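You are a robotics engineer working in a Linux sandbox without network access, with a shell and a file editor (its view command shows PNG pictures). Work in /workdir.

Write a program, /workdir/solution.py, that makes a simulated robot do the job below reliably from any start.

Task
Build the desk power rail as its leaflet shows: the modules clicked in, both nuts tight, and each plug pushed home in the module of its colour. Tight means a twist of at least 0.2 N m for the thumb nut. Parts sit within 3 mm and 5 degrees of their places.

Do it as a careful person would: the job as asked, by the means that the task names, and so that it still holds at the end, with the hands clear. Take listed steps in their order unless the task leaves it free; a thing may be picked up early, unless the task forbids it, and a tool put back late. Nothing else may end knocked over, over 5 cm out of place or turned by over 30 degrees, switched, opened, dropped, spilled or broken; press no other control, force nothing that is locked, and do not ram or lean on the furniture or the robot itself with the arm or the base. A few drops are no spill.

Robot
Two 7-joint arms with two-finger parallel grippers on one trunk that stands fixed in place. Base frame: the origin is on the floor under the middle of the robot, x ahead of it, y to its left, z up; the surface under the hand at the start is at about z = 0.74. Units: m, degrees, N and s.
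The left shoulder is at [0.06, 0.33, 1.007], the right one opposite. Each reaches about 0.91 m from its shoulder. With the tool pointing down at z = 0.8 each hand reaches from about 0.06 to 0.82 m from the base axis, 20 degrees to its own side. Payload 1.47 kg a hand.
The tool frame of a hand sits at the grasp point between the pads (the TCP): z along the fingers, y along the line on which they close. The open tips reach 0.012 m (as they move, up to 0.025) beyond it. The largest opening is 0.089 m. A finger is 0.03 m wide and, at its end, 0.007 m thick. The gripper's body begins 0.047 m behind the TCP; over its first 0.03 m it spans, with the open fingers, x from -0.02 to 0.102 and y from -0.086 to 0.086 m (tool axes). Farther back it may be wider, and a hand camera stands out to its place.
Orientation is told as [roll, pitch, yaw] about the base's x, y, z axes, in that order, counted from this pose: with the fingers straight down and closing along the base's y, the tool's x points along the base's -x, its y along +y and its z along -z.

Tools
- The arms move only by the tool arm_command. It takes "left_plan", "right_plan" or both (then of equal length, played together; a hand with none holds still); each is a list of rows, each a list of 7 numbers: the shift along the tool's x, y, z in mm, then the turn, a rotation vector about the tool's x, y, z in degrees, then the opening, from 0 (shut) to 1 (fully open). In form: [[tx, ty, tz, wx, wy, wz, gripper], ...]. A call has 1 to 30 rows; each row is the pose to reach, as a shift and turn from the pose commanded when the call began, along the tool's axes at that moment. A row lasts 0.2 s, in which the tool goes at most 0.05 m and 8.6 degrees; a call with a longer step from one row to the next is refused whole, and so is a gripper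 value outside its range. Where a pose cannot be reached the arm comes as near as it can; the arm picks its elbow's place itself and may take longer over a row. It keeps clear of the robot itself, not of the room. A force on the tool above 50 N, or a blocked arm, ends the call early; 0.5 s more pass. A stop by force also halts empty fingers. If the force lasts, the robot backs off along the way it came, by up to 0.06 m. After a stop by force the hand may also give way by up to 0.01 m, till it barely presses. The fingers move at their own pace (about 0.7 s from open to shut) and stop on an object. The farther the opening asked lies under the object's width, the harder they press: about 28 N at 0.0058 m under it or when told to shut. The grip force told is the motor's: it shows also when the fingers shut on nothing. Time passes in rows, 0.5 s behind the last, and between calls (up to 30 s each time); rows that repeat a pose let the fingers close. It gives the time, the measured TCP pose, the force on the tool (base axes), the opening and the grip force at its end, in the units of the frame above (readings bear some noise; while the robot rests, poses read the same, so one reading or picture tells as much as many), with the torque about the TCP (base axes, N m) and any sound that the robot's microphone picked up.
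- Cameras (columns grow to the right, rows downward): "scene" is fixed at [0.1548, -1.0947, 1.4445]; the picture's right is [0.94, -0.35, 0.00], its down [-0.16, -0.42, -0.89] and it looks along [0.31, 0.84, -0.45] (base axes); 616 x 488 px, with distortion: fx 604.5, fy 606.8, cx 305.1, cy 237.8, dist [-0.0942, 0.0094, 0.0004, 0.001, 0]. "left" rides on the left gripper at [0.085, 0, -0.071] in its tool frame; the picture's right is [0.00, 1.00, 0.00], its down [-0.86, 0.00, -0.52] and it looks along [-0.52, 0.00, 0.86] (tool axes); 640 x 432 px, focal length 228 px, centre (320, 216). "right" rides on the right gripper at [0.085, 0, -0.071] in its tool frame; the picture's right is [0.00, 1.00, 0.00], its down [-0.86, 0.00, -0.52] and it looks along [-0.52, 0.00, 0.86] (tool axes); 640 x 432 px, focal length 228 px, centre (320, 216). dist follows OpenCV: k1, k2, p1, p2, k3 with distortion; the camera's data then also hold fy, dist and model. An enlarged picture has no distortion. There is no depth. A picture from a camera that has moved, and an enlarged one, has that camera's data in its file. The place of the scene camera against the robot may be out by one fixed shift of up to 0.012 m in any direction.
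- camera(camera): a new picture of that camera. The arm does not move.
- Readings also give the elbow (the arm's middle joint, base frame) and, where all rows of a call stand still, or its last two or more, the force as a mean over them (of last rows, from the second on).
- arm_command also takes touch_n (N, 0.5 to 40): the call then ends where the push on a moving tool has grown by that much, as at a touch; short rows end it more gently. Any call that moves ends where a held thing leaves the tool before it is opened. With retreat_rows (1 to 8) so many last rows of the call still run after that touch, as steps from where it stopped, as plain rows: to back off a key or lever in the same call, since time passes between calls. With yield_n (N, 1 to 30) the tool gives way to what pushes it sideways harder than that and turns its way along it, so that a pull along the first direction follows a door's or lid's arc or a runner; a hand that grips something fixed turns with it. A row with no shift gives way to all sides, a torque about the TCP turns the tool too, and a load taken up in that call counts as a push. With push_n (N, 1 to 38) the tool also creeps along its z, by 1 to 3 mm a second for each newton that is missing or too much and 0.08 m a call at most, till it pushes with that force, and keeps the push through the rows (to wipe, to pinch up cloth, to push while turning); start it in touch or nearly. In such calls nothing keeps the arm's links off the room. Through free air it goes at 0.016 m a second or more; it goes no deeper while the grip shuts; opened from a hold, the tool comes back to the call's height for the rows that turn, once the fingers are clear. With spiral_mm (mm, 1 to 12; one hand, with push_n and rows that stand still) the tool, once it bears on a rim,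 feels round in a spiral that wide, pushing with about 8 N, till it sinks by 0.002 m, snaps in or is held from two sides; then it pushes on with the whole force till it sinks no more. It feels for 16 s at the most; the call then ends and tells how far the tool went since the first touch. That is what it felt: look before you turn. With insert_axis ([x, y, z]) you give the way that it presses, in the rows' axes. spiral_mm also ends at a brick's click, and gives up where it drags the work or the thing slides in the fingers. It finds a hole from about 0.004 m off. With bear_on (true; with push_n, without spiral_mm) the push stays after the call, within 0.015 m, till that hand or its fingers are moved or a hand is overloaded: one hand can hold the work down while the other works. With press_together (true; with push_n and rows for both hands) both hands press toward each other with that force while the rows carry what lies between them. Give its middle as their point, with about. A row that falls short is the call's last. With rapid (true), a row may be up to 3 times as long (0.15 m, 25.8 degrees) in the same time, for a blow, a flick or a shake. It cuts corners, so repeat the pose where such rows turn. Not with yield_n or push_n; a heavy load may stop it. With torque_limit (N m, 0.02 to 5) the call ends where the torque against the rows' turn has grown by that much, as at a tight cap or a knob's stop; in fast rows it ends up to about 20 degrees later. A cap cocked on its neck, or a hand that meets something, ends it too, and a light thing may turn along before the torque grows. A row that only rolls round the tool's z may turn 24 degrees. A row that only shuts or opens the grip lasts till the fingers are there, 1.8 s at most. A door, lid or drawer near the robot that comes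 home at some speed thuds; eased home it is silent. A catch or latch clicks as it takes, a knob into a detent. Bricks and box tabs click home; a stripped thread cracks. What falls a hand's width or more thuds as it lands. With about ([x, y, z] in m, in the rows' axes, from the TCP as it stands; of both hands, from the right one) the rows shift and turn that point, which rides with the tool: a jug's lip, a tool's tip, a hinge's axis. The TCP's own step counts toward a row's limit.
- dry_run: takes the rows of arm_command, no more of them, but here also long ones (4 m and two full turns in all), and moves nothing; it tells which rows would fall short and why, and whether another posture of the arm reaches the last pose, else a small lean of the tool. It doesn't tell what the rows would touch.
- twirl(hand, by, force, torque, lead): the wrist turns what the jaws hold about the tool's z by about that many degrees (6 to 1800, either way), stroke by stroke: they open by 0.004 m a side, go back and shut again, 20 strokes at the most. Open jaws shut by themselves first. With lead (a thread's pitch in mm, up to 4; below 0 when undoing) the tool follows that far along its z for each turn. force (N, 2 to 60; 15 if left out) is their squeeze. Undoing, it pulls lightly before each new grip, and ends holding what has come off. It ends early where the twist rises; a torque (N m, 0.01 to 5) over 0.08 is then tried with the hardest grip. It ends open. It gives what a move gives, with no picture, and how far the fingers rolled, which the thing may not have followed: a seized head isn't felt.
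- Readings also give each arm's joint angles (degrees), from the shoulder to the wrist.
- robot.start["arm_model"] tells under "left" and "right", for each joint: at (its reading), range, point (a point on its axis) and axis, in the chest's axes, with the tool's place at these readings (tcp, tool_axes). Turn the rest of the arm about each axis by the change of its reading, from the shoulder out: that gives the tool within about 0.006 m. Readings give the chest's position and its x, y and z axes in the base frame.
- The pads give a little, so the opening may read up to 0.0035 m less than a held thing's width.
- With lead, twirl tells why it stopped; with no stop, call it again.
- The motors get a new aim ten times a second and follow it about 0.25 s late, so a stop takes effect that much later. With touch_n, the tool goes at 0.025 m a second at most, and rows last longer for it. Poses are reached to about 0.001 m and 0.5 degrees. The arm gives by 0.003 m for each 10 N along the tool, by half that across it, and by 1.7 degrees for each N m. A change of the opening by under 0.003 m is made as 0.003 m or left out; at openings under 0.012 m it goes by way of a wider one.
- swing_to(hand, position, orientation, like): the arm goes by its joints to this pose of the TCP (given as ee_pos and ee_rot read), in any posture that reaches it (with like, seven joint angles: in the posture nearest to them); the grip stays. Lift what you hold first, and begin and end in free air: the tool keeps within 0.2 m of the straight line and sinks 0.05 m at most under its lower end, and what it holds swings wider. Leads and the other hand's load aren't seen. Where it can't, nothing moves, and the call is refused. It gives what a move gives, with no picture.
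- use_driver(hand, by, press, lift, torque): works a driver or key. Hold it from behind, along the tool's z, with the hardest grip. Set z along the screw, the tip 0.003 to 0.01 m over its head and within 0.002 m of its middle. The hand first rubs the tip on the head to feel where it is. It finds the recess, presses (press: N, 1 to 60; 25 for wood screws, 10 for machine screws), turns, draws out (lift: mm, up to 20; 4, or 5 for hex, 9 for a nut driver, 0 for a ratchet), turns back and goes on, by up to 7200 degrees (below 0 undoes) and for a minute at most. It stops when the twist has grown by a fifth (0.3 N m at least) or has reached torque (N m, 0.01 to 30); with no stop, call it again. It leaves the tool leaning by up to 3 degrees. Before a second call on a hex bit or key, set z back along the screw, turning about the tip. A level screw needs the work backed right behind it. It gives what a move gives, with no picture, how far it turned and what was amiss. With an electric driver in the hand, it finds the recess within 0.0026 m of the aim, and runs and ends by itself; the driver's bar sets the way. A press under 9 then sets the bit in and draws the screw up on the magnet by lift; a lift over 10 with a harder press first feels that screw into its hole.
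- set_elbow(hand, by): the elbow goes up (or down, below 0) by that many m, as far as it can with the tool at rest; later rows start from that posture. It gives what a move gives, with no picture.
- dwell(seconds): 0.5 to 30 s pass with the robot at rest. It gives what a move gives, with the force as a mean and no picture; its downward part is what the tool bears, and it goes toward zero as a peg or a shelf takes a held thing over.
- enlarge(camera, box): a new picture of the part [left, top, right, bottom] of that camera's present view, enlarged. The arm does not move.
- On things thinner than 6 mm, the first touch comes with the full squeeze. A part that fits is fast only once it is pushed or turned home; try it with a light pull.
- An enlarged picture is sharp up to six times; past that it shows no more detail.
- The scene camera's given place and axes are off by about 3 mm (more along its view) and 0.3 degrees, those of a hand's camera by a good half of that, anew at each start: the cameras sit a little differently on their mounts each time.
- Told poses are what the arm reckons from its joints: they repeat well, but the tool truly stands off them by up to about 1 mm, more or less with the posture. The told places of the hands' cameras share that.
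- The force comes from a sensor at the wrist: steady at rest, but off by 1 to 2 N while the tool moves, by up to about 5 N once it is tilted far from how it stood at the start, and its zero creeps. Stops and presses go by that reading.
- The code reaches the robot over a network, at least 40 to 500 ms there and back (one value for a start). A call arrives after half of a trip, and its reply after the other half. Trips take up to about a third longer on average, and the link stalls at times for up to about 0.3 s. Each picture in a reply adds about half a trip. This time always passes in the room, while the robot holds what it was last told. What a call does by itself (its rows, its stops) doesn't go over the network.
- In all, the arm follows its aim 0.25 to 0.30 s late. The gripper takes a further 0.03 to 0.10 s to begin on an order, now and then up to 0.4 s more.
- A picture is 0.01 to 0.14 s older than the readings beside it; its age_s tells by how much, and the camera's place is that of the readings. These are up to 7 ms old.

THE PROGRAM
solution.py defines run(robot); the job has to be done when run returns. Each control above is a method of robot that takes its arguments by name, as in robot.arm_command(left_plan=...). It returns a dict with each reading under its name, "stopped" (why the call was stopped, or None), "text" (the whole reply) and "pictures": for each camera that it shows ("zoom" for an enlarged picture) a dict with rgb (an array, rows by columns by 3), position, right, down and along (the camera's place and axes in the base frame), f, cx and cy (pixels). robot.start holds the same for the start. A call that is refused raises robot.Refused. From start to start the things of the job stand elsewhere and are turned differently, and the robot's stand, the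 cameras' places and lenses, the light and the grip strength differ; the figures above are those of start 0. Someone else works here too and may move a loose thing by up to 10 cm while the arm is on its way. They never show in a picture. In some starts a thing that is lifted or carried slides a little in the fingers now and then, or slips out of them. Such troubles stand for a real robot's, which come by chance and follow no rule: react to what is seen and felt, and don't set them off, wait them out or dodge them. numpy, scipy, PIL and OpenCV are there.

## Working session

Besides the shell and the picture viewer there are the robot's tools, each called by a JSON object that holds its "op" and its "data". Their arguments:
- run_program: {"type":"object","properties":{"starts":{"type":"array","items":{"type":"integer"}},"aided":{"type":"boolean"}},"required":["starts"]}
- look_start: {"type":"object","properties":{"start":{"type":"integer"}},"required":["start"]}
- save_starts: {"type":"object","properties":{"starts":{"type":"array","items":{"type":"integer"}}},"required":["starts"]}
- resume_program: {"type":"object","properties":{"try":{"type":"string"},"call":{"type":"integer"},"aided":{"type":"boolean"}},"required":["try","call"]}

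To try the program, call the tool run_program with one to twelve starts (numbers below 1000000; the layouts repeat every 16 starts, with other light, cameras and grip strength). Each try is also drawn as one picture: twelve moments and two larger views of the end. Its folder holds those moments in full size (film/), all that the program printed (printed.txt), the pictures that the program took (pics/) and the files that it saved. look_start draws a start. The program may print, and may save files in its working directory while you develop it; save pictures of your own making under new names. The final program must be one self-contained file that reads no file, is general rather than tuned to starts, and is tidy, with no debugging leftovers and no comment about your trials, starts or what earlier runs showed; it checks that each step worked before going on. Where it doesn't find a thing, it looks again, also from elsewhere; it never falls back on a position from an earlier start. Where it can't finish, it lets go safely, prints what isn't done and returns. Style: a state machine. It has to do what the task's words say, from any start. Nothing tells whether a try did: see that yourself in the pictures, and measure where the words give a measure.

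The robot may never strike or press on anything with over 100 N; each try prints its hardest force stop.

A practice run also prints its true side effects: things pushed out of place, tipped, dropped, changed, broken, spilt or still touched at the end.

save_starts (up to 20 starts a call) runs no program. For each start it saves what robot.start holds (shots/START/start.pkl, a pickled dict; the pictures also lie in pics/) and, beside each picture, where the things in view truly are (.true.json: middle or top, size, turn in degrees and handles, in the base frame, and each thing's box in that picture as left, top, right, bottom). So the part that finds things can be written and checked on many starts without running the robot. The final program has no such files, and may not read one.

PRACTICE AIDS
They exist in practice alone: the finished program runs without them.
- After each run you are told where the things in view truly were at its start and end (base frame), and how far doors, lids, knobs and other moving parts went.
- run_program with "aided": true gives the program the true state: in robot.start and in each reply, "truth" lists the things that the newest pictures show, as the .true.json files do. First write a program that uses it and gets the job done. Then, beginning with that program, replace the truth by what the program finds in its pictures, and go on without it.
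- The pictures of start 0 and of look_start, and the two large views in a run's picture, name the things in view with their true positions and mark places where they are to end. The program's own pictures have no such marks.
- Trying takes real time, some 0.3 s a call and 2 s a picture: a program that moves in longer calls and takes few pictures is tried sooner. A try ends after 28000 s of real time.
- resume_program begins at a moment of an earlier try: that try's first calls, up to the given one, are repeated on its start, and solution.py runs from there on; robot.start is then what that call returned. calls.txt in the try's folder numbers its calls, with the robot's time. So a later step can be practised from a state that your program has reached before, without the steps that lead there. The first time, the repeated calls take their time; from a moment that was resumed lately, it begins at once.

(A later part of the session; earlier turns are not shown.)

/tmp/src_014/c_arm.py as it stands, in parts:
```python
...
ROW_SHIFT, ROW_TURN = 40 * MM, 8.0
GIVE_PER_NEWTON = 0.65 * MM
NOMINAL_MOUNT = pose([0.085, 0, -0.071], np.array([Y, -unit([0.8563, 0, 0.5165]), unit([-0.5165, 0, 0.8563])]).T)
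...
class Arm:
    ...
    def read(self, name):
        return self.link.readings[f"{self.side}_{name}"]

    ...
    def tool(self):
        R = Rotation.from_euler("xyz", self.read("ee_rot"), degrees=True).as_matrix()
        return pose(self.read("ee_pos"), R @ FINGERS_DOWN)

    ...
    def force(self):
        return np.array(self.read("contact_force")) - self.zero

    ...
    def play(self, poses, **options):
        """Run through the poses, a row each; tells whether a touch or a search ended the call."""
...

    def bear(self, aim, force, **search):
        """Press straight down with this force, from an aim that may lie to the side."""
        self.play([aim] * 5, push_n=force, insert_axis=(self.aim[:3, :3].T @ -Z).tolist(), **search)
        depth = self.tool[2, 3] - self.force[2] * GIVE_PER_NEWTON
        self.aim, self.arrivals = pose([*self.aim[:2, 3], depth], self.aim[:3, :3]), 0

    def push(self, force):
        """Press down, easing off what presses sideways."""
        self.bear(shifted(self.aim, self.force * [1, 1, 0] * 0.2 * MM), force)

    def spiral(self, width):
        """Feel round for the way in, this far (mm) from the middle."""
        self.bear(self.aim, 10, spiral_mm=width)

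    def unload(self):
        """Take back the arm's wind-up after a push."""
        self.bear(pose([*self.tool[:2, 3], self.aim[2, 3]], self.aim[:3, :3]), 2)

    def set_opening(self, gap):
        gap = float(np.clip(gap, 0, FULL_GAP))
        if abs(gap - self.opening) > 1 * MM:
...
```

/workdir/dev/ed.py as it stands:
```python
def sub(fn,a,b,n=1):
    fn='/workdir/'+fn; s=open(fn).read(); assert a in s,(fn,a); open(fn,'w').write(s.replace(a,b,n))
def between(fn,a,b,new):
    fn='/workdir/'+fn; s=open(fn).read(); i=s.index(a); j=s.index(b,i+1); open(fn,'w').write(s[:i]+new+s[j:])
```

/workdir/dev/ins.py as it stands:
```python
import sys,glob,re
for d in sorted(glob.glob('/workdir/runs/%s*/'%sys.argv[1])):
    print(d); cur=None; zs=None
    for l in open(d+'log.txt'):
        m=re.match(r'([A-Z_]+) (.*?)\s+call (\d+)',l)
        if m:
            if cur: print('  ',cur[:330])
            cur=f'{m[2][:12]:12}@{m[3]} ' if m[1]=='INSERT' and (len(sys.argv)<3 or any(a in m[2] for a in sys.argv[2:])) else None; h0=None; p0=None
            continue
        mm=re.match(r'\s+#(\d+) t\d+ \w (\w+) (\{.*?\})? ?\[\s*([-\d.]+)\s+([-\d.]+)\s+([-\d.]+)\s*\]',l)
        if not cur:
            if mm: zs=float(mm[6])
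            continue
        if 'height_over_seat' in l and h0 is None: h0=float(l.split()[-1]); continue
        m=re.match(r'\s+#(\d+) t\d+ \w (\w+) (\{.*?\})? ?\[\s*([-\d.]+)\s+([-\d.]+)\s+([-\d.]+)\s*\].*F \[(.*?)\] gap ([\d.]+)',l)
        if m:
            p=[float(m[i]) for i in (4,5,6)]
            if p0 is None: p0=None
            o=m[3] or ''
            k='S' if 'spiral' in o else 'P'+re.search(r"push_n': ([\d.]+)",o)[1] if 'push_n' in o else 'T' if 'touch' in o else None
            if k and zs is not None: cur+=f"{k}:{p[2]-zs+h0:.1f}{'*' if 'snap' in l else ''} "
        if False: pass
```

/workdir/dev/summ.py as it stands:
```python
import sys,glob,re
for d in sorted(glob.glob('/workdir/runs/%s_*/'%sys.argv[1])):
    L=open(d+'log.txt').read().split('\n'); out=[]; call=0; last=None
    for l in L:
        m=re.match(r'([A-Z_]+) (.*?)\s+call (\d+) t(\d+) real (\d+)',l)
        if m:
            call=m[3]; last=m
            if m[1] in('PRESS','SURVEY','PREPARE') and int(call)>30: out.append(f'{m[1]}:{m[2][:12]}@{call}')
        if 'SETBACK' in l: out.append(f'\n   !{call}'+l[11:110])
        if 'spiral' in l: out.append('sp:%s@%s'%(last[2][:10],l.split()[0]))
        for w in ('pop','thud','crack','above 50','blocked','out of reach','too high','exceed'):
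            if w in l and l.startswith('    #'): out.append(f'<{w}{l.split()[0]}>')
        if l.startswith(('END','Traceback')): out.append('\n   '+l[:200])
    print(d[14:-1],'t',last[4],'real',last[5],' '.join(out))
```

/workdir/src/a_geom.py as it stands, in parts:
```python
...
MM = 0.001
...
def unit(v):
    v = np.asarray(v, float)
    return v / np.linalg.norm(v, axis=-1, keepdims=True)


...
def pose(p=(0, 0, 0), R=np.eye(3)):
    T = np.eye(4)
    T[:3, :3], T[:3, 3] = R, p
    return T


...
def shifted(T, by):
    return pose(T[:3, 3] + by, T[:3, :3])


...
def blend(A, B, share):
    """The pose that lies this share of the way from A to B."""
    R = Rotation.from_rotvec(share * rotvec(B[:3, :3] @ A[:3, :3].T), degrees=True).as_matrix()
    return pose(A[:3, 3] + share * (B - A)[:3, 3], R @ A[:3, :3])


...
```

```bash
cd /workdir && python3 dev/ins.py 014 module | cut -c1-220 | tail -52 | grep -v "P22:-\?[01]\..\* P2" | head -70; python3 dev/summ.py 014 | cut -c1-220 | head -120
```

```text
   network modu@419 T:5.5 P8:0.1* P15:0.1 P22:0.1 P2:0.1 
   audio module@489 T:6.2 P8:1.9 P15:1.7 P22:1.7 P2:1.9 
   video module@550 T:8.3 P8:4.8 P15:0.3* P22:0.3 P2:0.3 
/workdir/runs/014_start44/
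   switch modul@144 T:7.1 P8:4.7 P15:4.7 P22:4.4 P28:-0.0* P2:0.1 
   first white @176 T:8.2 P8:5.9 P15:0.7* P22:0.6 P2:0.6 
   second white@203 T:0.7 P8:0.7 P15:0.7 P22:0.6 P2:0.6 
   second white@214 T:5.8 P8:5.5 P15:5.3 P22:4.5 P28:4.4 P33:4.1 P38:1.4 P2:1.5 
   second white@275 T:4.9* P8:4.9 P15:4.9 P22:4.8 P2:4.8 
   red socket m@327 T:4.9 P8:4.8 P15:4.7 P22:4.2 P28:3.9 P33:3.7 P38:1.9 P2:1.9 
   red socket m@387 T:12.6 P8:10.9 P2:10.9 
   red socket m@396 T:12.3 P8:10.5 P2:10.6 
   red socket m@405 T:3.3* P8:3.3 P15:3.2 P22:3.1 P2:3.0 
/workdir/runs/014_start45/
   second white@111 T:5.3 P8:0.8* P15:0.7 P22:0.6 P2:0.6 
   red socket m@141 T:5.7 P8:0.9 P15:0.6* P22:0.5 P2:0.5 
   blank module@218 T:3.6 P8:1.1 P15:1.1 P22:1.1 P2:0.8 
   phone module@348 T:5.8 P8:4.9 P15:4.4 P22:3.1 P28:-1.4* P2:-1.4 
   network modu@400 T:5.5 P8:0.2* P15:0.2 P22:0.2 P2:0.2 
   audio module@446 T:7.5 P8:6.4 P15:4.4 P22:3.1 P28:-2.0 P2:-2.0 
   video module@506 T:8.9 P8:7.9 P15:5.5 P22:4.1 P28:3.8 P33:-0.9* P2:-0.9 
/workdir/runs/014_start46/
   switch modul@101 T:8.3 P8:7.3 P15:5.5 P22:3.7 P28:3.6 P33:-0.8* P2:-0.6 
   first white @134 T:6.0 P8:1.6 P15:1.5 P22:1.5 P2:1.7 
   second white@172 T:4.9 P8:1.1 P15:1.0 P22:0.1 P2:0.3 
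   second white@183 T:9.7 P8:4.7 P15:4.5 P22:4.5 P28:4.2* P2:4.3 
   red socket m@237 T:5.4 P8:5.3 P15:5.3 P22:4.9 P28:4.5 P33:4.2 P38:-1.6 P2:-1.7 
   red socket m@282 T:5.0* P8:5.0 P15:4.8 P22:4.7 P2:4.7 
   blank module@328 T:9.5 P8:4.2* P15:4.2 P22:4.1 P2:4.2 
   usb module  @374 T:3.8* P8:3.8 P15:3.8 P22:3.7 P2:3.7 
   phone module@420 T:8.1 P8:3.8 P15:0.8* P22:0.7 P2:0.8 
   network modu@470 T:1.9* P8:1.8 P15:1.8 P22:1.8 P2:1.8 
/workdir/runs/014_start47/
   second white@139 T:3.5 P8:1.9 P15:0.4* P22:0.3 P2:0.3 
   red socket m@167 T:5.2 P8:0.7 P15:0.6 P22:0.2 P2:0.1 
   red socket m@178 T:8.9 P8:7.2 P15:0.5* P22:0.2 P2:0.2 
   audio module@403 T:8.1 P8:7.5 P15:4.6 P22:3.7 P28:-0.7* P2:-0.7 
   video module@431 T:9.4 P8:7.8 P15:5.1 P22:3.5 P28:3.2 P33:-1.5* P2:-1.6 
014_start35 t 1965 real 4164 
   !104 ALIGN second white socket module the part slipped from the fingers SURVEY:second white@106 
   !133 PICK second white socket module the second white socket module has moved 
   !136 LOCATE second white socket module the second white socket module is not where it was seen SURVEY:second white@142 
   !504 PICK second end block the part slipped from the fingers SURVEY:second end b@511 sp:first thum@#627 sp:usb stick@#743 sp:network te@#774 
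   END could not take the part: the part slipped from the fingers []
014_start36 t 1954 real 4128 
   !225 LOCATE usb module the usb module is not where it was seen SURVEY:usb module@231 
   !281 ALIGN usb module the part or its seat is not to be made out sp:first end @#519 sp:second end@#550 sp:fascia@#584 
   END could not line the part up over its seat: the part or its seat is not to be made out []
014_start38 t 2179 real 4226 <out of reach#441> 
   !439 LOCATE video module a pose was out of reach <out of reach#442> <out of reach#443> <out of reach#444> <out of reach#446> 
   !442 LOCATE video module a pose was out of reach <out of reach#447> <out of reach#448> <out of reach#449> 
   !604 CHOOSE second thumb nut the second thumb nut is not to be seen SURVEY:second thumb@605 sp:usb stick@#714 sp:network te@#751 PRESS:video stick@797 
   END could not take up the leaflet's next step: the second thumb nut is not to be seen []
014_start39 t 1132 real 1967 
   !156 PICK blank module the blank module has moved 
   !159 LOCATE blank module the blank module is not where it was seen SURVEY:blank module@165 sp:first end @#508 sp:second end@#538
014_start40 t 1127 real 2052 
   !403 PICK video module the video module has moved 
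   !406 LOCATE video module the video module is not where it was seen SURVEY:video module@412 PRESS:video module@459 
   !459 PRESS video module stopped in row 5 (right hand): the force on the tool passed its limit at 50 N (
014_start41 t 2119 real 4456 PRESS:first white @93 sp:second end@#523 sp:red charge@#667 PRESS:red charger@683 
   !704 PICK usb stick the usb stick has moved 
   !712 PICK usb stick the usb stick has moved sp:video stic@#793 PRESS:video stick@808 
   END could not take the part: the usb stick has moved []
014_start42 t 1213 real 2000 
   !235 LOCATE usb module the usb module is not where it was seen SURVEY:usb module@244 
   !262 LOCATE usb module the usb module is not where it was seen SURVEY:usb module@268 
   !288 LOCATE usb module the usb module is not where it was seen SURVEY:usb module@294 PRESS:network modu@463
014_start43 t 2247 real 4277 
   !202 PICK blank module the blank module has moved 
   !206 LOCATE blank module the blank module is not where it was seen SURVEY:blank module@212 sp:second end@#616 sp:second thu@#721 SURVEY:usb stick@809 
   !826 CHOOSE usb stick the usb stick is not to be seen SURVEY:usb stick@826 
   !843 CHOOSE usb stick the usb stick is not to be seen SURVEY:usb stick@843 
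   !860 CHOOSE usb stick the usb stick is not to be seen SURVEY:usb stick@860 
   !877 CHOOSE usb stick the usb stick is not to be seen SURVEY:usb stick@877 
   !894 CHOOSE usb stick the usb stick is not to be seen SURVEY:usb stick@894 
   !911 CHOOSE usb stick the usb stick is not to be seen SURVEY:usb stick@911 
   !928 CHOOSE usb stick the usb stick is not to be seen SURVEY:usb stick@928 
   !945 CHOOSE usb stick the usb stick is not to be seen SURVEY:usb stick@945 
   !962 CHOOSE usb stick the usb stick is not to be seen SURVEY:usb stick@962 
   !979 CHOOSE usb stick the usb stick is not to be seen 
   END could not take up the leaflet's next step: the usb stick is not to be seen ['usb stick', 'network tester', 'video stick']
014_start44 t 1022 real 2011 <out of reach#50> 
   !49 ALIGN switch module a pose was out of reach <out of reach#51> <out of reach#53> 
   !52 SET_DOWN switch module a pose was out of reach <out of reach#54> <out of reach#56> 
   !55 SET_DOWN switch module a pose was out of reach <out of reach#57> <out of reach#59> 
   !58 SET_DOWN switch module a pose was out of reach <out of reach#60> <out of reach#62> 
   !61 SET_DOWN switch module a pose was out of reach <out of reach#63> 
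   !87 ALIGN switch module the part slipped from the fingers SURVEY:switch modul@89 PRESS:second white@229 PRESS:second white@244 PRESS:second white@287 PRESS:second white@299 PRESS:red socket m@342 PRESS:red socket m@35
014_start45 t 2184 real 4317 
   !157 PICK blank module the blank module has moved 
   !160 LOCATE blank module the blank module is not where it was seen SURVEY:blank module@166 PRESS:audio module@460 sp:first end @#538 sp:first thum@#636 sp:network te@#782 sp:video stic@#816 
   END could not look closely at the part: the blank module is not where it was seen []
014_start46 t 1118 real 2002 PRESS:second white@196 PRESS:second white@208 PRESS:red socket m@252
014_start47 t 2567 real 4548 sp:first thum@#571 
   !605 ALIGN second thumb nut the part slipped from the fingers SURVEY:second thumb@607 sp:second thu@#645 SURVEY:video stick@787 
   !805 CHOOSE video stick the video stick is not to be seen SURVEY:video stick@805 
   !822 CHOOSE video stick the video stick is not to be seen SURVEY:video stick@822 
   !842 CHOOSE video stick the video stick is not to be seen SURVEY:video stick@842 
   !859 CHOOSE video stick the video stick is not to be seen SURVEY:video stick@859 
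   !876 CHOOSE video stick the video stick is not to be seen SURVEY:video stick@876 
   !893 CHOOSE video stick the video stick is not to be seen SURVEY:video stick@893 
   !913 CHOOSE video stick the video stick is not to be seen SURVEY:video stick@913 
   !930 CHOOSE video stick the video stick is not to be seen SURVEY:video stick@930 
   !947 CHOOSE video stick the video stick is not to be seen SURVEY:video stick@947 
   !964 CHOOSE video stick the video stick is not to be seen 
   END could not take up the leaflet's next step: the video stick is not to be seen ['video stick']
```

```bash
cd /workdir && cat dev/seg.py; python3 dev/seg.py 014_start35 245 276 | cut -c1-200; python3 dev/seg.py 014_start43 484 505 | cut -c1-200
```

```text
import sys,re
d,a,b=sys.argv[1],int(sys.argv[2]),int(sys.argv[3]); c=0
import glob
for l in open(glob.glob('/workdir/runs/%s*/log.txt'%d)[0]):
    m=re.match(r'\s+#(\d+)',l)
    if m: c=int(m[1])
    if a<=c<=b and not l.endswith(' picture\n'):
        l=re.sub(r"stopped in row (\d+) \(\w+ hand\): ",r'STOP\1 ',l).replace('the force on the tool changed by as much as was asked','touch').replace('it sank and bears again, or is held from two sides','sank').replace("tool went since the first touch",'went').replace("'push_n'",'P').replace("'touch_n'",'T').replace("'spiral_mm'",'S').replace(', ',',')
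        print(re.sub(' +',' ',l.rstrip())[:230])
 #245 t506 l arm6 {T: 5} [388. 118.9 776.4] [-0.3,0.2,-120.0] F [0.3,0.2,-0.2] gap 58.8 J [10,8,22,145,-6,28,98]
 #246 t508 l arm1 [388.8 118.5 776.7] [-0.3,0.2,-120.0] F [0.0,0.1,-0.2] gap 44.8 J [10,8,22,145,-6,28,98]
 #247 t509 l arm5 [389. 118.4 799.3] [-0.2,0.2,-120.0] F [-0.2,0.3,-0.7] gap 44.8 J [10,4,23,145,-3,32,95]
ALIGN blank module call 247 t509 real 936
 #248 t516 l arm27 [530. 22.3 847. ] [-0.3,0.0,90.1] F [0.0,0.1,-0.2] gap 44.8 J [3,29,34,104,-20,53,-43]
 held_pose 0.67 shift(tool) [-0.7 -0. 0.1] r[-0. 0.1 0. ]
 sight_rail 0.62 off [0.7 0.5 0.4] r[0. 0. 0.1]
 #250 t517 l arm3 [531.7 21.2 835.5] [-0.3,0.0,90.1] F [-0.2,-0.1,-0.3] gap 44.8 J [4,31,34,104,-21,52,-43]
 held_pose 0.74 shift(tool) [-0.3 -0. 0.3] r[-0. 0.1 0. ]
 sight_rail 0.63 off [0.4 0.3 0.3] r[0. 0. 0.2]
 #252 t518 l arm2 [530.9 20.4 831.9] [-0.3,0.0,90.1] F [0.0,0.3,-0.5] gap 44.8 J [4,31,33,104,-22,51,-42]
INSERT blank module call 252 t518 real 951
 height_over_seat 32.1
 #253 t520 l arm8 {T: 5} [530.7 20.8 804.7] [0.3,0.0,90.1] F [-0.3,-1.5,-6.0] gap 44.8 J [5,34,32,104,-23,49,-42] ['STOP8 touch']
 height_over_seat 4.9
 #254 t522 l arm5 {P: 8} [531.4 19.5 801.2] [0.0,0.0,90.1] F [-3.0,0.4,5.5] gap 44.8 J [6,34,32,104,-23,48,-41]
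 #255 t524 l arm5 {P: 15} [531.4 19.4 801.2] [0.0,-0.2,90.1] F [-5.1,3.9,15.8] gap 44.8 J [6,34,32,104,-24,48,-41]
 height_over_seat 1.5
 #256 t525 l arm5 {P: 22} [531.4 19.4 801.2] [0.0,0.0,90.1] F [-6.5,4.2,21.9] gap 44.8 J [6,34,32,104,-23,48,-41]
 height_over_seat 1.4
 #257 t527 l arm5 {P: 2} [531.5 19.3 801.2] [0.1,-0.2,90.2] F [-1.7,0.8,2.2] gap 44.8 J [6,34,32,104,-23,48,-41]
 height_over_seat 1.5
 #258 t529 l arm8 [531.8 19.8 847.2] [0.1,-0.1,90.1] F [-0.1,0.0,-0.6] gap 44.8 J [4,30,34,103,-20,54,-43]
ALIGN blank module call 258 t529 real 984
 #259 t530 l arm1 [530.9 21.2 847.9] [0.1,-0.1,90.1] F [-0.3,0.3,-0.5] gap 44.8 J [4,30,34,103,-20,54,-44]
 held_pose 0.72 shift(tool) [-0.4 -0. -0.2] r[-0. 0.2 -0. ]
 sight_rail 0.61 off [0.8 1. 0.3] r[ 0. -0. 0.1]
 #261 t532 l arm3 [530.7 21.4 835.3] [0.1,-0.1,90.1] F [0.2,0.2,-0.4] gap 44.8 J [4,31,33,104,-21,52,-43]
 held_pose 0.79 shift(tool) [ 0. -0. 0.] r[-0. 0. -0.]
 sight_rail 0.66 off [0.7 0.9 0.4] r[0. 0. 0.2]
 #263 t533 l arm2 [531.1 21.3 832. ] [-0.2,-0.6,90.1] F [-0.1,0.2,0.0] gap 44.8 J [5,31,33,104,-21,52,-42]
INSERT blank module call 263 t533 real 994
 height_over_seat 32.3
 #264 t535 l arm8 {T: 5} [530.4 21.2 805. ] [-0.1,-0.3,89.9] F [0.0,-2.1,-6.1] gap 44.8 J [6,34,31,105,-23,48,-42] ['STOP8 touch']
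 height_over_seat 5.3
 #265 t537 l arm5 {P: 8} [531.1 20.5 803.7] [-0.2,-0.6,90.2] F [-5.7,1.6,7.9] gap 44.8 J [6,34,31,104,-23,49,-41]
 #266 t538 l arm5 {P: 15} [531.1 20.4 803.5] [-0.3,-0.7,90.2] F [-7.3,3.2,15.5] gap 44.8 J [6,34,31,104,-24,48,-41]
 height_over_seat 3.9
 #267 t540 l arm5 {P: 22} [531.2 20. 800.2] [-0.4,-0.5,90.1] F [-6.1,3.8,21.4] gap 44.8 J [6,34,31,104,-24,48,-41] ['heard: snap']
 #268 t542 l arm5 {P: 2} [531.2 20.1 800.2] [-0.3,-0.5,90.0] F [-1.6,0.8,2.1] gap 44.8 J [6,34,31,104,-24,48,-41]
 #269 t542 l arm1 [530.9 20.3 799.1] [-0.3,-0.5,90.0] F [0.2,0.4,-0.2] gap 52.8 J [6,34,31,104,-24,48,-41]
 #270 t544 l arm6 [530.7 20.7 843.7] [-0.3,-0.5,90.1] F [-0.1,0.3,-0.3] gap 52.8 J [5,30,33,103,-20,53,-43]
VERIFY blank module call 270 t544 real 1028
 #271 t548 l arm16 [467.1 -49.9 885.7] [0.4,14.9,179.9] F [0.0,0.6,0.1] gap 52.8 J [29,16,18,115,-24,41,62]
 #272 t549 l arm1 [467.2 -49.8 885.8] [0.4,14.9,179.8] F [-0.1,0.5,-0.1] gap 88.9 J [29,16,18,115,-24,41,62]
 #274 t552 l arm9 [466.6 111.1 885.9] [-0.1,15.2,-179.9] F [-0.3,0.2,-0.6] gap 88.9 J [17,-3,13,139,-14,32,42]
 sight_rail 0.60 off [0.8 0.5 0.2] r[-0. -0. 0.2]
 offset_from_seat [1.5 0.1 1.4] r[ 0.2 0.3 -0. ]
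CHOOSE blank module call 275 t552 real 1037
LOCATE usb module call 275 t552 real 1037
 #276 t556 l arm14 [ 361.1 420.6 1000.3] [0.1,-0.1,180.0] F [-0.1,0.4,-0.3] gap 88.9 J [3,-33,-16,140,-9,72,-8]
 #484 t975 l arm5 [386. 118.4 799.1] [-1.2,-0.3,-120.4] F [0.0,-0.2,0.0] gap 45.2 J [10,4,23,144,-2,33,94]
ALIGN audio module call 484 t975 real 1646
 #485 t981 l arm27 [529.3 -69.9 847.1] [0.0,-0.1,89.9] F [-0.2,0.2,0.0] gap 45.2 J [13,41,36,87,-26,61,-34]
 held_pose 0.56 shift(tool) [-0.1 -0.1 0.3] r[-0.1 0.3 0.1]
 sight_rail 0.66 off [1.2 0.9 0.7] r[0. 0. 0.1]
 #487 t983 l arm3 [530.6 -69.6 836.4] [0.0,0.0,90.0] F [0.0,-0.1,0.2] gap 45.2 J [13,42,36,87,-27,60,-34]
 held_pose 0.59 shift(tool) [-0.1 -0.1 -0. ] r[-0.1 0. 0.1]
 sight_rail 0.69 off [1. 0.7 0.8] r[0. 0. 0.1]
 #489 t984 l arm2 [531. -69.8 831.9] [-0.3,-0.5,90.1] F [-0.4,0.1,0.0] gap 45.2 J [14,42,35,87,-28,59,-34]
INSERT audio module call 489 t984 real 1666
 height_over_seat 31.8
 #490 t986 l arm8 {T: 5} [530. -70.2 806.3] [-0.2,-0.5,90.0] F [-0.1,-0.4,-4.5] gap 45.2 J [14,44,34,88,-29,57,-33] ['STOP8 touch']
 height_over_seat 6.2
 #491 t988 l arm5 {P: 8} [531. -71.8 802. ] [-0.6,-0.3,90.1] F [-3.5,2.2,7.2] gap 45.2 J [15,45,34,88,-29,56,-32]
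 #492 t990 l arm5 {P: 15} [530.9 -71.9 801.8] [-0.9,-0.3,90.2] F [-6.0,4.9,16.2] gap 45.2 J [15,45,34,88,-29,55,-32]
 height_over_seat 1.6
 #493 t991 l arm5 {P: 22} [531.1 -71.8 801.8] [-0.9,-0.1,90.2] F [-7.5,5.7,23.2] gap 45.2 J [15,45,34,88,-29,55,-32]
 height_over_seat 1.6
 #494 t993 l arm5 {P: 2} [530.9 -71.9 802. ] [-0.5,-0.4,90.0] F [0.5,-0.3,2.1] gap 45.2 J [15,45,34,88,-29,56,-32]
 height_over_seat 1.9
 #495 t995 l arm8 [530.3 -71.8 847.1] [-0.3,-0.4,90.0] F [-0.3,0.1,-0.2] gap 44.7 J [14,41,35,86,-26,61,-34]
ALIGN audio module call 495 t995 real 1709
 #496 t996 l arm1 [530. -70.1 848.1] [-0.4,-0.4,90.0] F [-0.2,-0.3,0.3] gap 44.7 J [14,41,35,87,-26,61,-34]
 held_pose 0.70 shift(tool) [-0.4 0. -0. ] r[-0.1 0.3 0.1]
 sight_rail 0.66 off [0.5 0.9 0.4] r[ 0. 0. -0.1]
 #498 t997 l arm3 [530.3 -68.6 835.1] [-0.3,-0.5,90.0] F [0.1,0.0,0.2] gap 44.7 J [14,42,35,88,-27,59,-34]
 held_pose 0.65 shift(tool) [-0.1 -0. 0. ] r[-0.1 0.1 0. ]
 sight_rail 0.66 off [0.5 0.6 0.6] r[ 0. 0. -0.]
 #500 t998 l arm2 [529.9 -69.3 831.7] [-0.3,-0.5,90.3] F [-0.6,0.1,0.2] gap 44.7 J [14,42,35,88,-27,59,-34]
INSERT audio module call 500 t998 real 1721
 height_over_seat 31.6
 #501 t1001 l arm8 {T: 5} [530.7 -70. 808.6] [-0.4,-0.4,90.6] F [1.6,-1.2,0.8] gap 44.7 J [15,44,34,88,-28,56,-33] ['STOP8 touch']
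 height_over_seat 8.5
 #502 t1002 l arm5 {P: 8} [530.5 -70.2 807.9] [-0.5,-0.5,90.5] F [0.0,0.3,7.3] gap 44.7 J [15,44,33,88,-28,56,-33]
 #503 t1004 l arm5 {P: 15} [530.8 -70.6 804.9] [-0.5,-0.5,90.5] F [-3.4,2.5,14.3] gap 44.7 J [15,44,33,88,-28,56,-32]
 height_over_seat 4.8
 #504 t1005 l arm5 {P: 22} [530.9 -70.5 800.4] [-0.5,-0.4,90.5] F [-5.1,4.8,22.2] gap 44.7 J [15,45,33,88,-28,56,-32] ['heard: snap']
 #505 t1007 l arm5 {P: 2} [530.8 -70.5 800.4] [-0.4,-0.5,90.5] F [0.1,-0.2,0.6] gap 44.7 J [15,45,33,88,-28,56,-32]
```

```bash
cd /workdir && python3 dev/ins.py 014 module | grep -v "\*" | cut -c1-200; cat dev/t42.py
```

```text
/workdir/runs/014_start35/
   blank module@252 T:4.9 P8:1.4 P15:1.4 P22:1.4 P2:1.4 
/workdir/runs/014_start36/
/workdir/runs/014_start38/
/workdir/runs/014_start39/
/workdir/runs/014_start40/
   video module@446 T:8.9 P8:7.1 P15:4.8 P22:3.3 P28:1.7 P2:1.6 
/workdir/runs/014_start41/
   second white@121 T:5.0 P8:1.9 P15:1.6 P22:0.6 P2:0.7 
   phone module@327 T:1.9 P8:1.8 P15:1.8 P22:1.8 P2:1.8 
/workdir/runs/014_start42/
   network modu@450 T:8.7 P8:7.7 P15:4.9 P22:3.4 P28:1.8 P2:1.5 
/workdir/runs/014_start43/
   red socket m@157 T:6.2 P8:1.4 P15:1.3 P22:0.7 P2:0.9 
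   audio module@489 T:6.2 P8:1.9 P15:1.7 P22:1.7 P2:1.9 
/workdir/runs/014_start44/
   second white@203 T:0.7 P8:0.7 P15:0.7 P22:0.6 P2:0.6 
   second white@214 T:5.8 P8:5.5 P15:5.3 P22:4.5 P28:4.4 P33:4.1 P38:1.4 P2:1.5 
   red socket m@327 T:4.9 P8:4.8 P15:4.7 P22:4.2 P28:3.9 P33:3.7 P38:1.9 P2:1.9 
   red socket m@387 T:12.6 P8:10.9 P2:10.9 
   red socket m@396 T:12.3 P8:10.5 P2:10.6 
/workdir/runs/014_start45/
   blank module@218 T:3.6 P8:1.1 P15:1.1 P22:1.1 P2:0.8 
   audio module@446 T:7.5 P8:6.4 P15:4.4 P22:3.1 P28:-2.0 P2:-2.0 
/workdir/runs/014_start46/
   first white @134 T:6.0 P8:1.6 P15:1.5 P22:1.5 P2:1.7 
   second white@172 T:4.9 P8:1.1 P15:1.0 P22:0.1 P2:0.3 
   red socket m@237 T:5.4 P8:5.3 P15:5.3 P22:4.9 P28:4.5 P33:4.2 P38:-1.6 P2:-1.7 
/workdir/runs/014_start47/
   red socket m@167 T:5.2 P8:0.7 P15:0.6 P22:0.2 P2:0.1 
import re,glob,numpy as np,sys
np.set_printoptions(precision=3,suppress=True)
R=[]
for d in sorted(glob.glob('/workdir/runs/%s*/'%sys.argv[1])):
    prev=None; st=''
    for l in open(d+'log.txt'):
        if re.match(r'[A-Z_]+ ',l): st=l.split()[0]; prev=None
        m=re.match(r'\s+#(\d+) t\d+ (\w) (\w+) (\{.*?\})? ?\[\s*([-\d.]+)\s+([-\d.]+)\s+([-\d.]+)\s*\].*F \[(.*?)\] gap',l)
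        if not m: continue
        o=m[4] or ''; p=np.array([float(m[i]) for i in (5,6,7)]); F=np.array(eval(m[8]))
        push='push_n' in o and 'spiral' not in o and "'push_n': 2}" not in o
        if push and prev is not None and 'stopped' not in l:
            r=p[:2]-[60,330*(1 if m[2]=='l' else -1)]; dist=np.linalg.norm(r); r/=dist; t=np.array([-r[1],r[0]])*(1 if m[2]=='l' else -1)
            give=(p-prev[0])[:2]-0.2*prev[1][:2]; dF=F-prev[1]
            R.append([give@r,give@t,dF[:2]@r,dF[:2]@t,dF[2],dist,st=='PRESS',F[:2]@r,F[:2]@t,F[2]])
        prev=(p,F) if push else None
R=np.array(R); print(len(R))
for lo,hi in ((450,520),(520,600),(600,800),(0,900)):
    k=(R[:,5]>lo)&(R[:,5]<hi); A=R[k,2:5]
    C=np.linalg.lstsq(A,R[k,:2],rcond=None)[0]; print(lo,k.sum(),'radial',C[:,0],'tang',C[:,1],'res',(A@C-R[k,:2]).std(0),'side/Fz',np.median(R[k,7:9]/R[k,9:],0),'sd',R[k,7:9].std(0))
```

```bash
cd /workdir && cat dev/ed.py && cp -r src /tmp/src_015pre && cat > /tmp/e1.py <<'EOF'
exec(open('/workdir/dev/ed.py').read())
sub('src/c_arm.py','GIVE_PER_NEWTON = 0.65 * MM','GIVE_PER_NEWTON, SPREAD_PER_NEWTON = 0.65 * MM, 0.25 * MM')
between('src/c_arm.py','    def bear(self','    def unload(self','''    def bear(self, aim, force, **search):
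        """Press straight down with this force, while going over to an aim that may lie to the side."""
        rows = [blend(self.aim, aim, share) for share in (0.4, 0.7, 0.9, 1, 1)]
        self.play(rows, push_n=force, insert_axis=(self.aim[:3, :3].T @ -Z).tolist(), **search)
        depth = self.tool[2, 3] - self.force[2] * GIVE_PER_NEWTON
        self.aim, self.arrivals = pose([*self.aim[:2, 3], depth], self.aim[:3, :3]), 0

    def push(self, force, aside=0.0):
        """Press down, making up for the arm's outward give under load and easing off what presses sideways."""
        load = self.force * (self.force[2] > 1)
        inward = unit((self.chain.shoulder - self.aim[:3, 3]) * [1, 1, 0])
        shift = inward * SPREAD_PER_NEWTON * (force - load[2]) + load * [1, 1, 0] * 0.3 * MM
        self.bear(shifted(self.aim, shift + aside), force)

    def spiral(self, width):
        """Feel round for the way in, this far (mm) from the middle; tells whether it was found."""
        self.bear(self.aim, 10, spiral_mm=width)
        return "it sank" in self.link.readings["text"]

''')
EOF
python3 /tmp/e1.py && sed -n '/def bear/,/def set_opening/p' src/c_arm.py; python3 dev/seg.py 014_start41 660 690 | cut -c1-200;  python3 dev/seg.py 014_start44 223 232 | cut -c1-200
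```

```text
def sub(fn,a,b,n=1):
    fn='/workdir/'+fn; s=open(fn).read(); assert a in s,(fn,a); open(fn,'w').write(s.replace(a,b,n))
def between(fn,a,b,new):
    fn='/workdir/'+fn; s=open(fn).read(); i=s.index(a); j=s.index(b,i+1); open(fn,'w').write(s[:i]+new+s[j:])
    def bear(self, aim, force, **search):
        """Press straight down with this force, while going over to an aim that may lie to the side."""
        rows = [blend(self.aim, aim, share) for share in (0.4, 0.7, 0.9, 1, 1)]
        self.play(rows, push_n=force, insert_axis=(self.aim[:3, :3].T @ -Z).tolist(), **search)
        depth = self.tool[2, 3] - self.force[2] * GIVE_PER_NEWTON
        self.aim, self.arrivals = pose([*self.aim[:2, 3], depth], self.aim[:3, :3]), 0

    def push(self, force, aside=0.0):
        """Press down, making up for the arm's outward give under load and easing off what presses sideways."""
        load = self.force * (self.force[2] > 1)
        inward = unit((self.chain.shoulder - self.aim[:3, 3]) * [1, 1, 0])
        shift = inward * SPREAD_PER_NEWTON * (force - load[2]) + load * [1, 1, 0] * 0.3 * MM
        self.bear(shifted(self.aim, shift + aside), force)

    def spiral(self, width):
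        """Feel round for the way in, this far (mm) from the middle; tells whether it was found."""
        self.bear(self.aim, 10, spiral_mm=width)
        return "it sank" in self.link.readings["text"]

    def unload(self):
        """Take back the arm's wind-up after a push."""
        self.bear(pose([*self.tool[:2, 3], self.aim[2, 3]], self.aim[:3, :3]), 2)

    def set_opening(self, gap):
 #660 t1756 l arm27 [529.4 -38.5 862.9] [-0.2,0.0,89.6] F [0.3,0.4,-0.6] gap 36.1 J [19,32,23,93,-14,57,-43]
 held_pose 0.71 shift(tool) [ 0.2 -0. -0.6] r[-0. 0. 0.]
 sight_rail 0.59 off [1.1 1.3 1.2] r[ 0. -0. 0.1]
 #662 t1759 l arm3 [531.1 -36.7 851.3] [-0.2,0.1,89.6] F [0.6,0.3,-0.7] gap 36.1 J [19,33,23,94,-15,56,-43]
 held_pose 0.70 shift(tool) [ 1.1 0. -0.3] r[ 0. -2.3 0. ]
 sight_rail 0.55 off [1.3 1.6 0.2] r[-0. 0. 0.2]
 #664 t1761 l arm2 [530.9 -34.9 845.8] [-0.2,2.2,90.1] F [0.1,0.5,-0.7] gap 36.1 J [18,32,24,96,-14,53,-44]
INSERT red charger call 664 t1761 real 3852
 height_over_seat 21.9
 #665 t1763 l arm6 {T: 5} [531.5 -35.5 841.1] [-0.2,2.2,90.1] F [0.0,0.7,0.1] gap 36.1 J [18,33,23,96,-14,52,-44] ['STOP4 touch']
 height_over_seat 17.2
 #666 t1765 l arm5 {P: 8} [532. -35.7 841.1] [-0.3,2.4,90.1] F [-1.2,1.6,8.3] gap 36.1 J [18,33,23,96,-14,52,-44]
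 height_over_seat 17.2
 #667 t1770 l arm5 {P: 10,S: 2.5} [532.2 -32.4 835.5] [-0.6,3.0,90.0] F [0.5,0.5,0.5] gap 36.1 J [17,33,24,98,-14,50,-44] ['the left went: [0.0003,0.0034,-0.0056]','STOP5 sank']
 #668 t1771 l arm1 [532.4 -32.8 836. ] [-0.2,2.4,90.0] F [1.0,-0.6,-0.4] gap 36.1 J [17,33,23,97,-14,51,-44]
 height_over_seat 12.1
 #669 t1773 l arm4 {T: 5} [532.5 -32.9 836. ] [-0.2,2.4,90.0] F [0.4,0.2,0.0] gap 36.1 J [17,33,23,97,-14,51,-44] ['STOP3 touch']
 height_over_seat 12.1
 #670 t1775 l arm5 {P: 8} [532.6 -33.2 835.7] [-0.2,2.3,90.0] F [-3.0,3.2,8.1] gap 36.1 J [18,33,23,97,-14,52,-44]
 #671 t1777 l arm5 {P: 15} [532.8 -33.3 831. ] [-0.2,2.2,90.0] F [-4.7,4.8,13.2] gap 36.1 J [18,34,23,97,-14,51,-44]
 height_over_seat 7.1
 #672 t1779 l arm5 {P: 22} [532.6 -33.4 829.5] [-0.5,2.5,90.0] F [-5.4,5.6,20.8] gap 36.1 J [18,34,23,97,-14,50,-44]
 height_over_seat 5.6
 #673 t1781 l arm5 {P: 28} [532.6 -35.3 826.2] [-0.7,2.9,89.9] F [-5.5,3.7,25.1] gap 36.1 J [18,34,23,98,-14,49,-44]
 height_over_seat 2.3
 #674 t1783 l arm5 {P: 33} [532.3 -35.7 818.5] [-1.0,3.2,89.9] F [-3.2,0.9,26.0] gap 36.1 J [18,34,23,98,-15,47,-44]
 height_over_seat -5.4
 #675 t1785 l arm5 {P: 2} [532.6 -36.1 817.9] [-0.3,2.5,90.0] F [0.1,0.3,0.2] gap 36.1 J [18,35,23,97,-15,49,-44]
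 #676 t1786 l arm1 [532.6 -36.1 818. ] [-0.2,2.5,90.0] F [0.0,0.0,-0.2] gap 44.0 J [18,35,23,97,-15,49,-44]
 #677 t1788 l arm6 [532.2 -35.8 862.4] [-0.3,2.5,90.0] F [0.4,0.2,-0.4] gap 44.0 J [17,31,24,95,-13,55,-45]
VERIFY red charger call 677 t1788 real 3945
 #678 t1793 l arm18 [ 360.7 419.1 1002.3] [-0.2,-0.1,-179.8] F [0.6,0.7,-0.7] gap 44.0 J [-16,-32,0,140,0,72,-16]
 #679 t1794 l arm1 [ 359.4 420.1 1000.1] [-0.2,-0.1,-179.8] F [0.2,0.8,-0.4] gap 44.0 J [-16,-32,-1,141,-1,72,-16]
 #680 t1798 r arm14 [ 466.8 -115.9 908.3] [0.1,14.8,-179.8] F [0.8,0.4,0.4] gap 88.8 J [44,-5,-14,137,-15,36,41]
 #682 t1802 r arm9 [466.3 44.2 907.8] [0.2,15.1,-179.8] F [0.8,0.4,0.4] gap 88.8 J [51,12,-6,115,-14,43,55]
 sight_rail 0.64 off [-0. -1. -0.5] r[-0. -0. -0.1]
 offset_from_seat [-0.2 1.1 3.6] r[ 0.3 -0.1 0.1]
PRESS red charger call 683 t1802 real 3958
 #684 t1806 r arm8 [531.2 -37. 866.1] [-0.1,0.1,179.8] F [0.9,0.2,0.3] gap 0.0 J [39,22,-8,105,4,53,29]
 #685 t1808 r arm5 {T: 4} [531.4 -36.2 852. ] [-0.1,0.1,179.8] F [1.1,0.3,0.8] gap 0.0 J [39,24,-8,106,4,51,29] ['STOP5 touch']
 #686 t1810 r arm5 {P: 10} [531.3 -35.4 851.7] [-0.2,0.1,179.8] F [-2.4,-0.7,9.7] gap 0.0 J [39,24,-8,106,4,51,29]
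 #687 t1812 r arm5 {P: 22} [531.5 -34.1 851.8] [-0.3,0.2,179.9] F [-4.7,-1.4,21.4] gap 0.0 J [39,24,-8,106,4,51,29]
 #688 t1814 r arm5 {P: 28} [531.5 -33.6 851.6] [-0.4,0.3,179.9] F [-7.3,-2.5,29.1] gap 0.0 J [39,24,-8,106,4,50,29]
 #689 t1816 r arm5 {P: 33} [531.2 -33.6 851.5] [-0.5,0.6,179.9] F [-6.4,-2.3,33.7] gap 0.0 J [39,24,-8,106,4,50,29]
 #690 t1818 r arm5 {P: 38} [531.3 -35.4 847.5] [-0.5,0.6,179.9] F [-7.2,-5.2,37.4] gap 0.0 J [39,24,-8,106,4,49,29] ['heard: snap']
 #223 t520 l arm1 [531.7 62.2 802.8] [-0.2,0.5,-90.0] F [0.1,-0.3,0.3] gap 52.8 J [23,26,7,110,-5,44,123]
 #224 t522 l arm6 [531.5 62.1 848. ] [-0.2,0.5,-90.0] F [0.3,-0.3,0.0] gap 52.8 J [23,22,8,109,-4,50,122]
VERIFY second white socket module call 224 t522 real 940
 #225 t526 l arm16 [466.5 141.2 886.5] [0.3,15.0,-179.9] F [0.3,-0.4,0.0] gap 52.8 J [15,-6,12,142,-11,30,35]
 #226 t528 l arm1 [466.5 141.2 886.5] [0.3,15.0,-179.9] F [0.4,-0.3,0.1] gap 88.8 J [15,-5,12,142,-11,30,35]
 #228 t531 l arm9 [467.1 -19.2 885.7] [0.1,14.9,-179.9] F [0.3,-0.3,0.1] gap 88.8 J [25,12,20,120,-22,40,60]
 sight_rail 0.35 off [-1. -0.8 -0.9] r[-0. 0. -0.3]
 offset_from_seat [ 0.3 -0.7 6.3] r[-0.1 -1.9 0.5]
PRESS second white socket module call 229 t531 real 949
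 #230 t534 l arm8 [529.6 61.1 836.9] [-0.2,0.0,180.0] F [0.4,-0.6,0.3] gap 28.1 J [13,24,18,110,-10,48,36]
 #231 t536 l arm5 {T: 4} [530.2 61.2 822.3] [-0.2,0.0,179.9] F [0.5,-0.4,0.6] gap 28.1 J [14,25,18,110,-10,46,37] ['STOP5 touch']
 #232 t538 l arm5 {P: 10} [529.8 58.9 821.7] [0.3,0.1,179.9] F [-2.0,-1.3,9.2] gap 28.3 J [13,25,18,110,-10,46,37]
```

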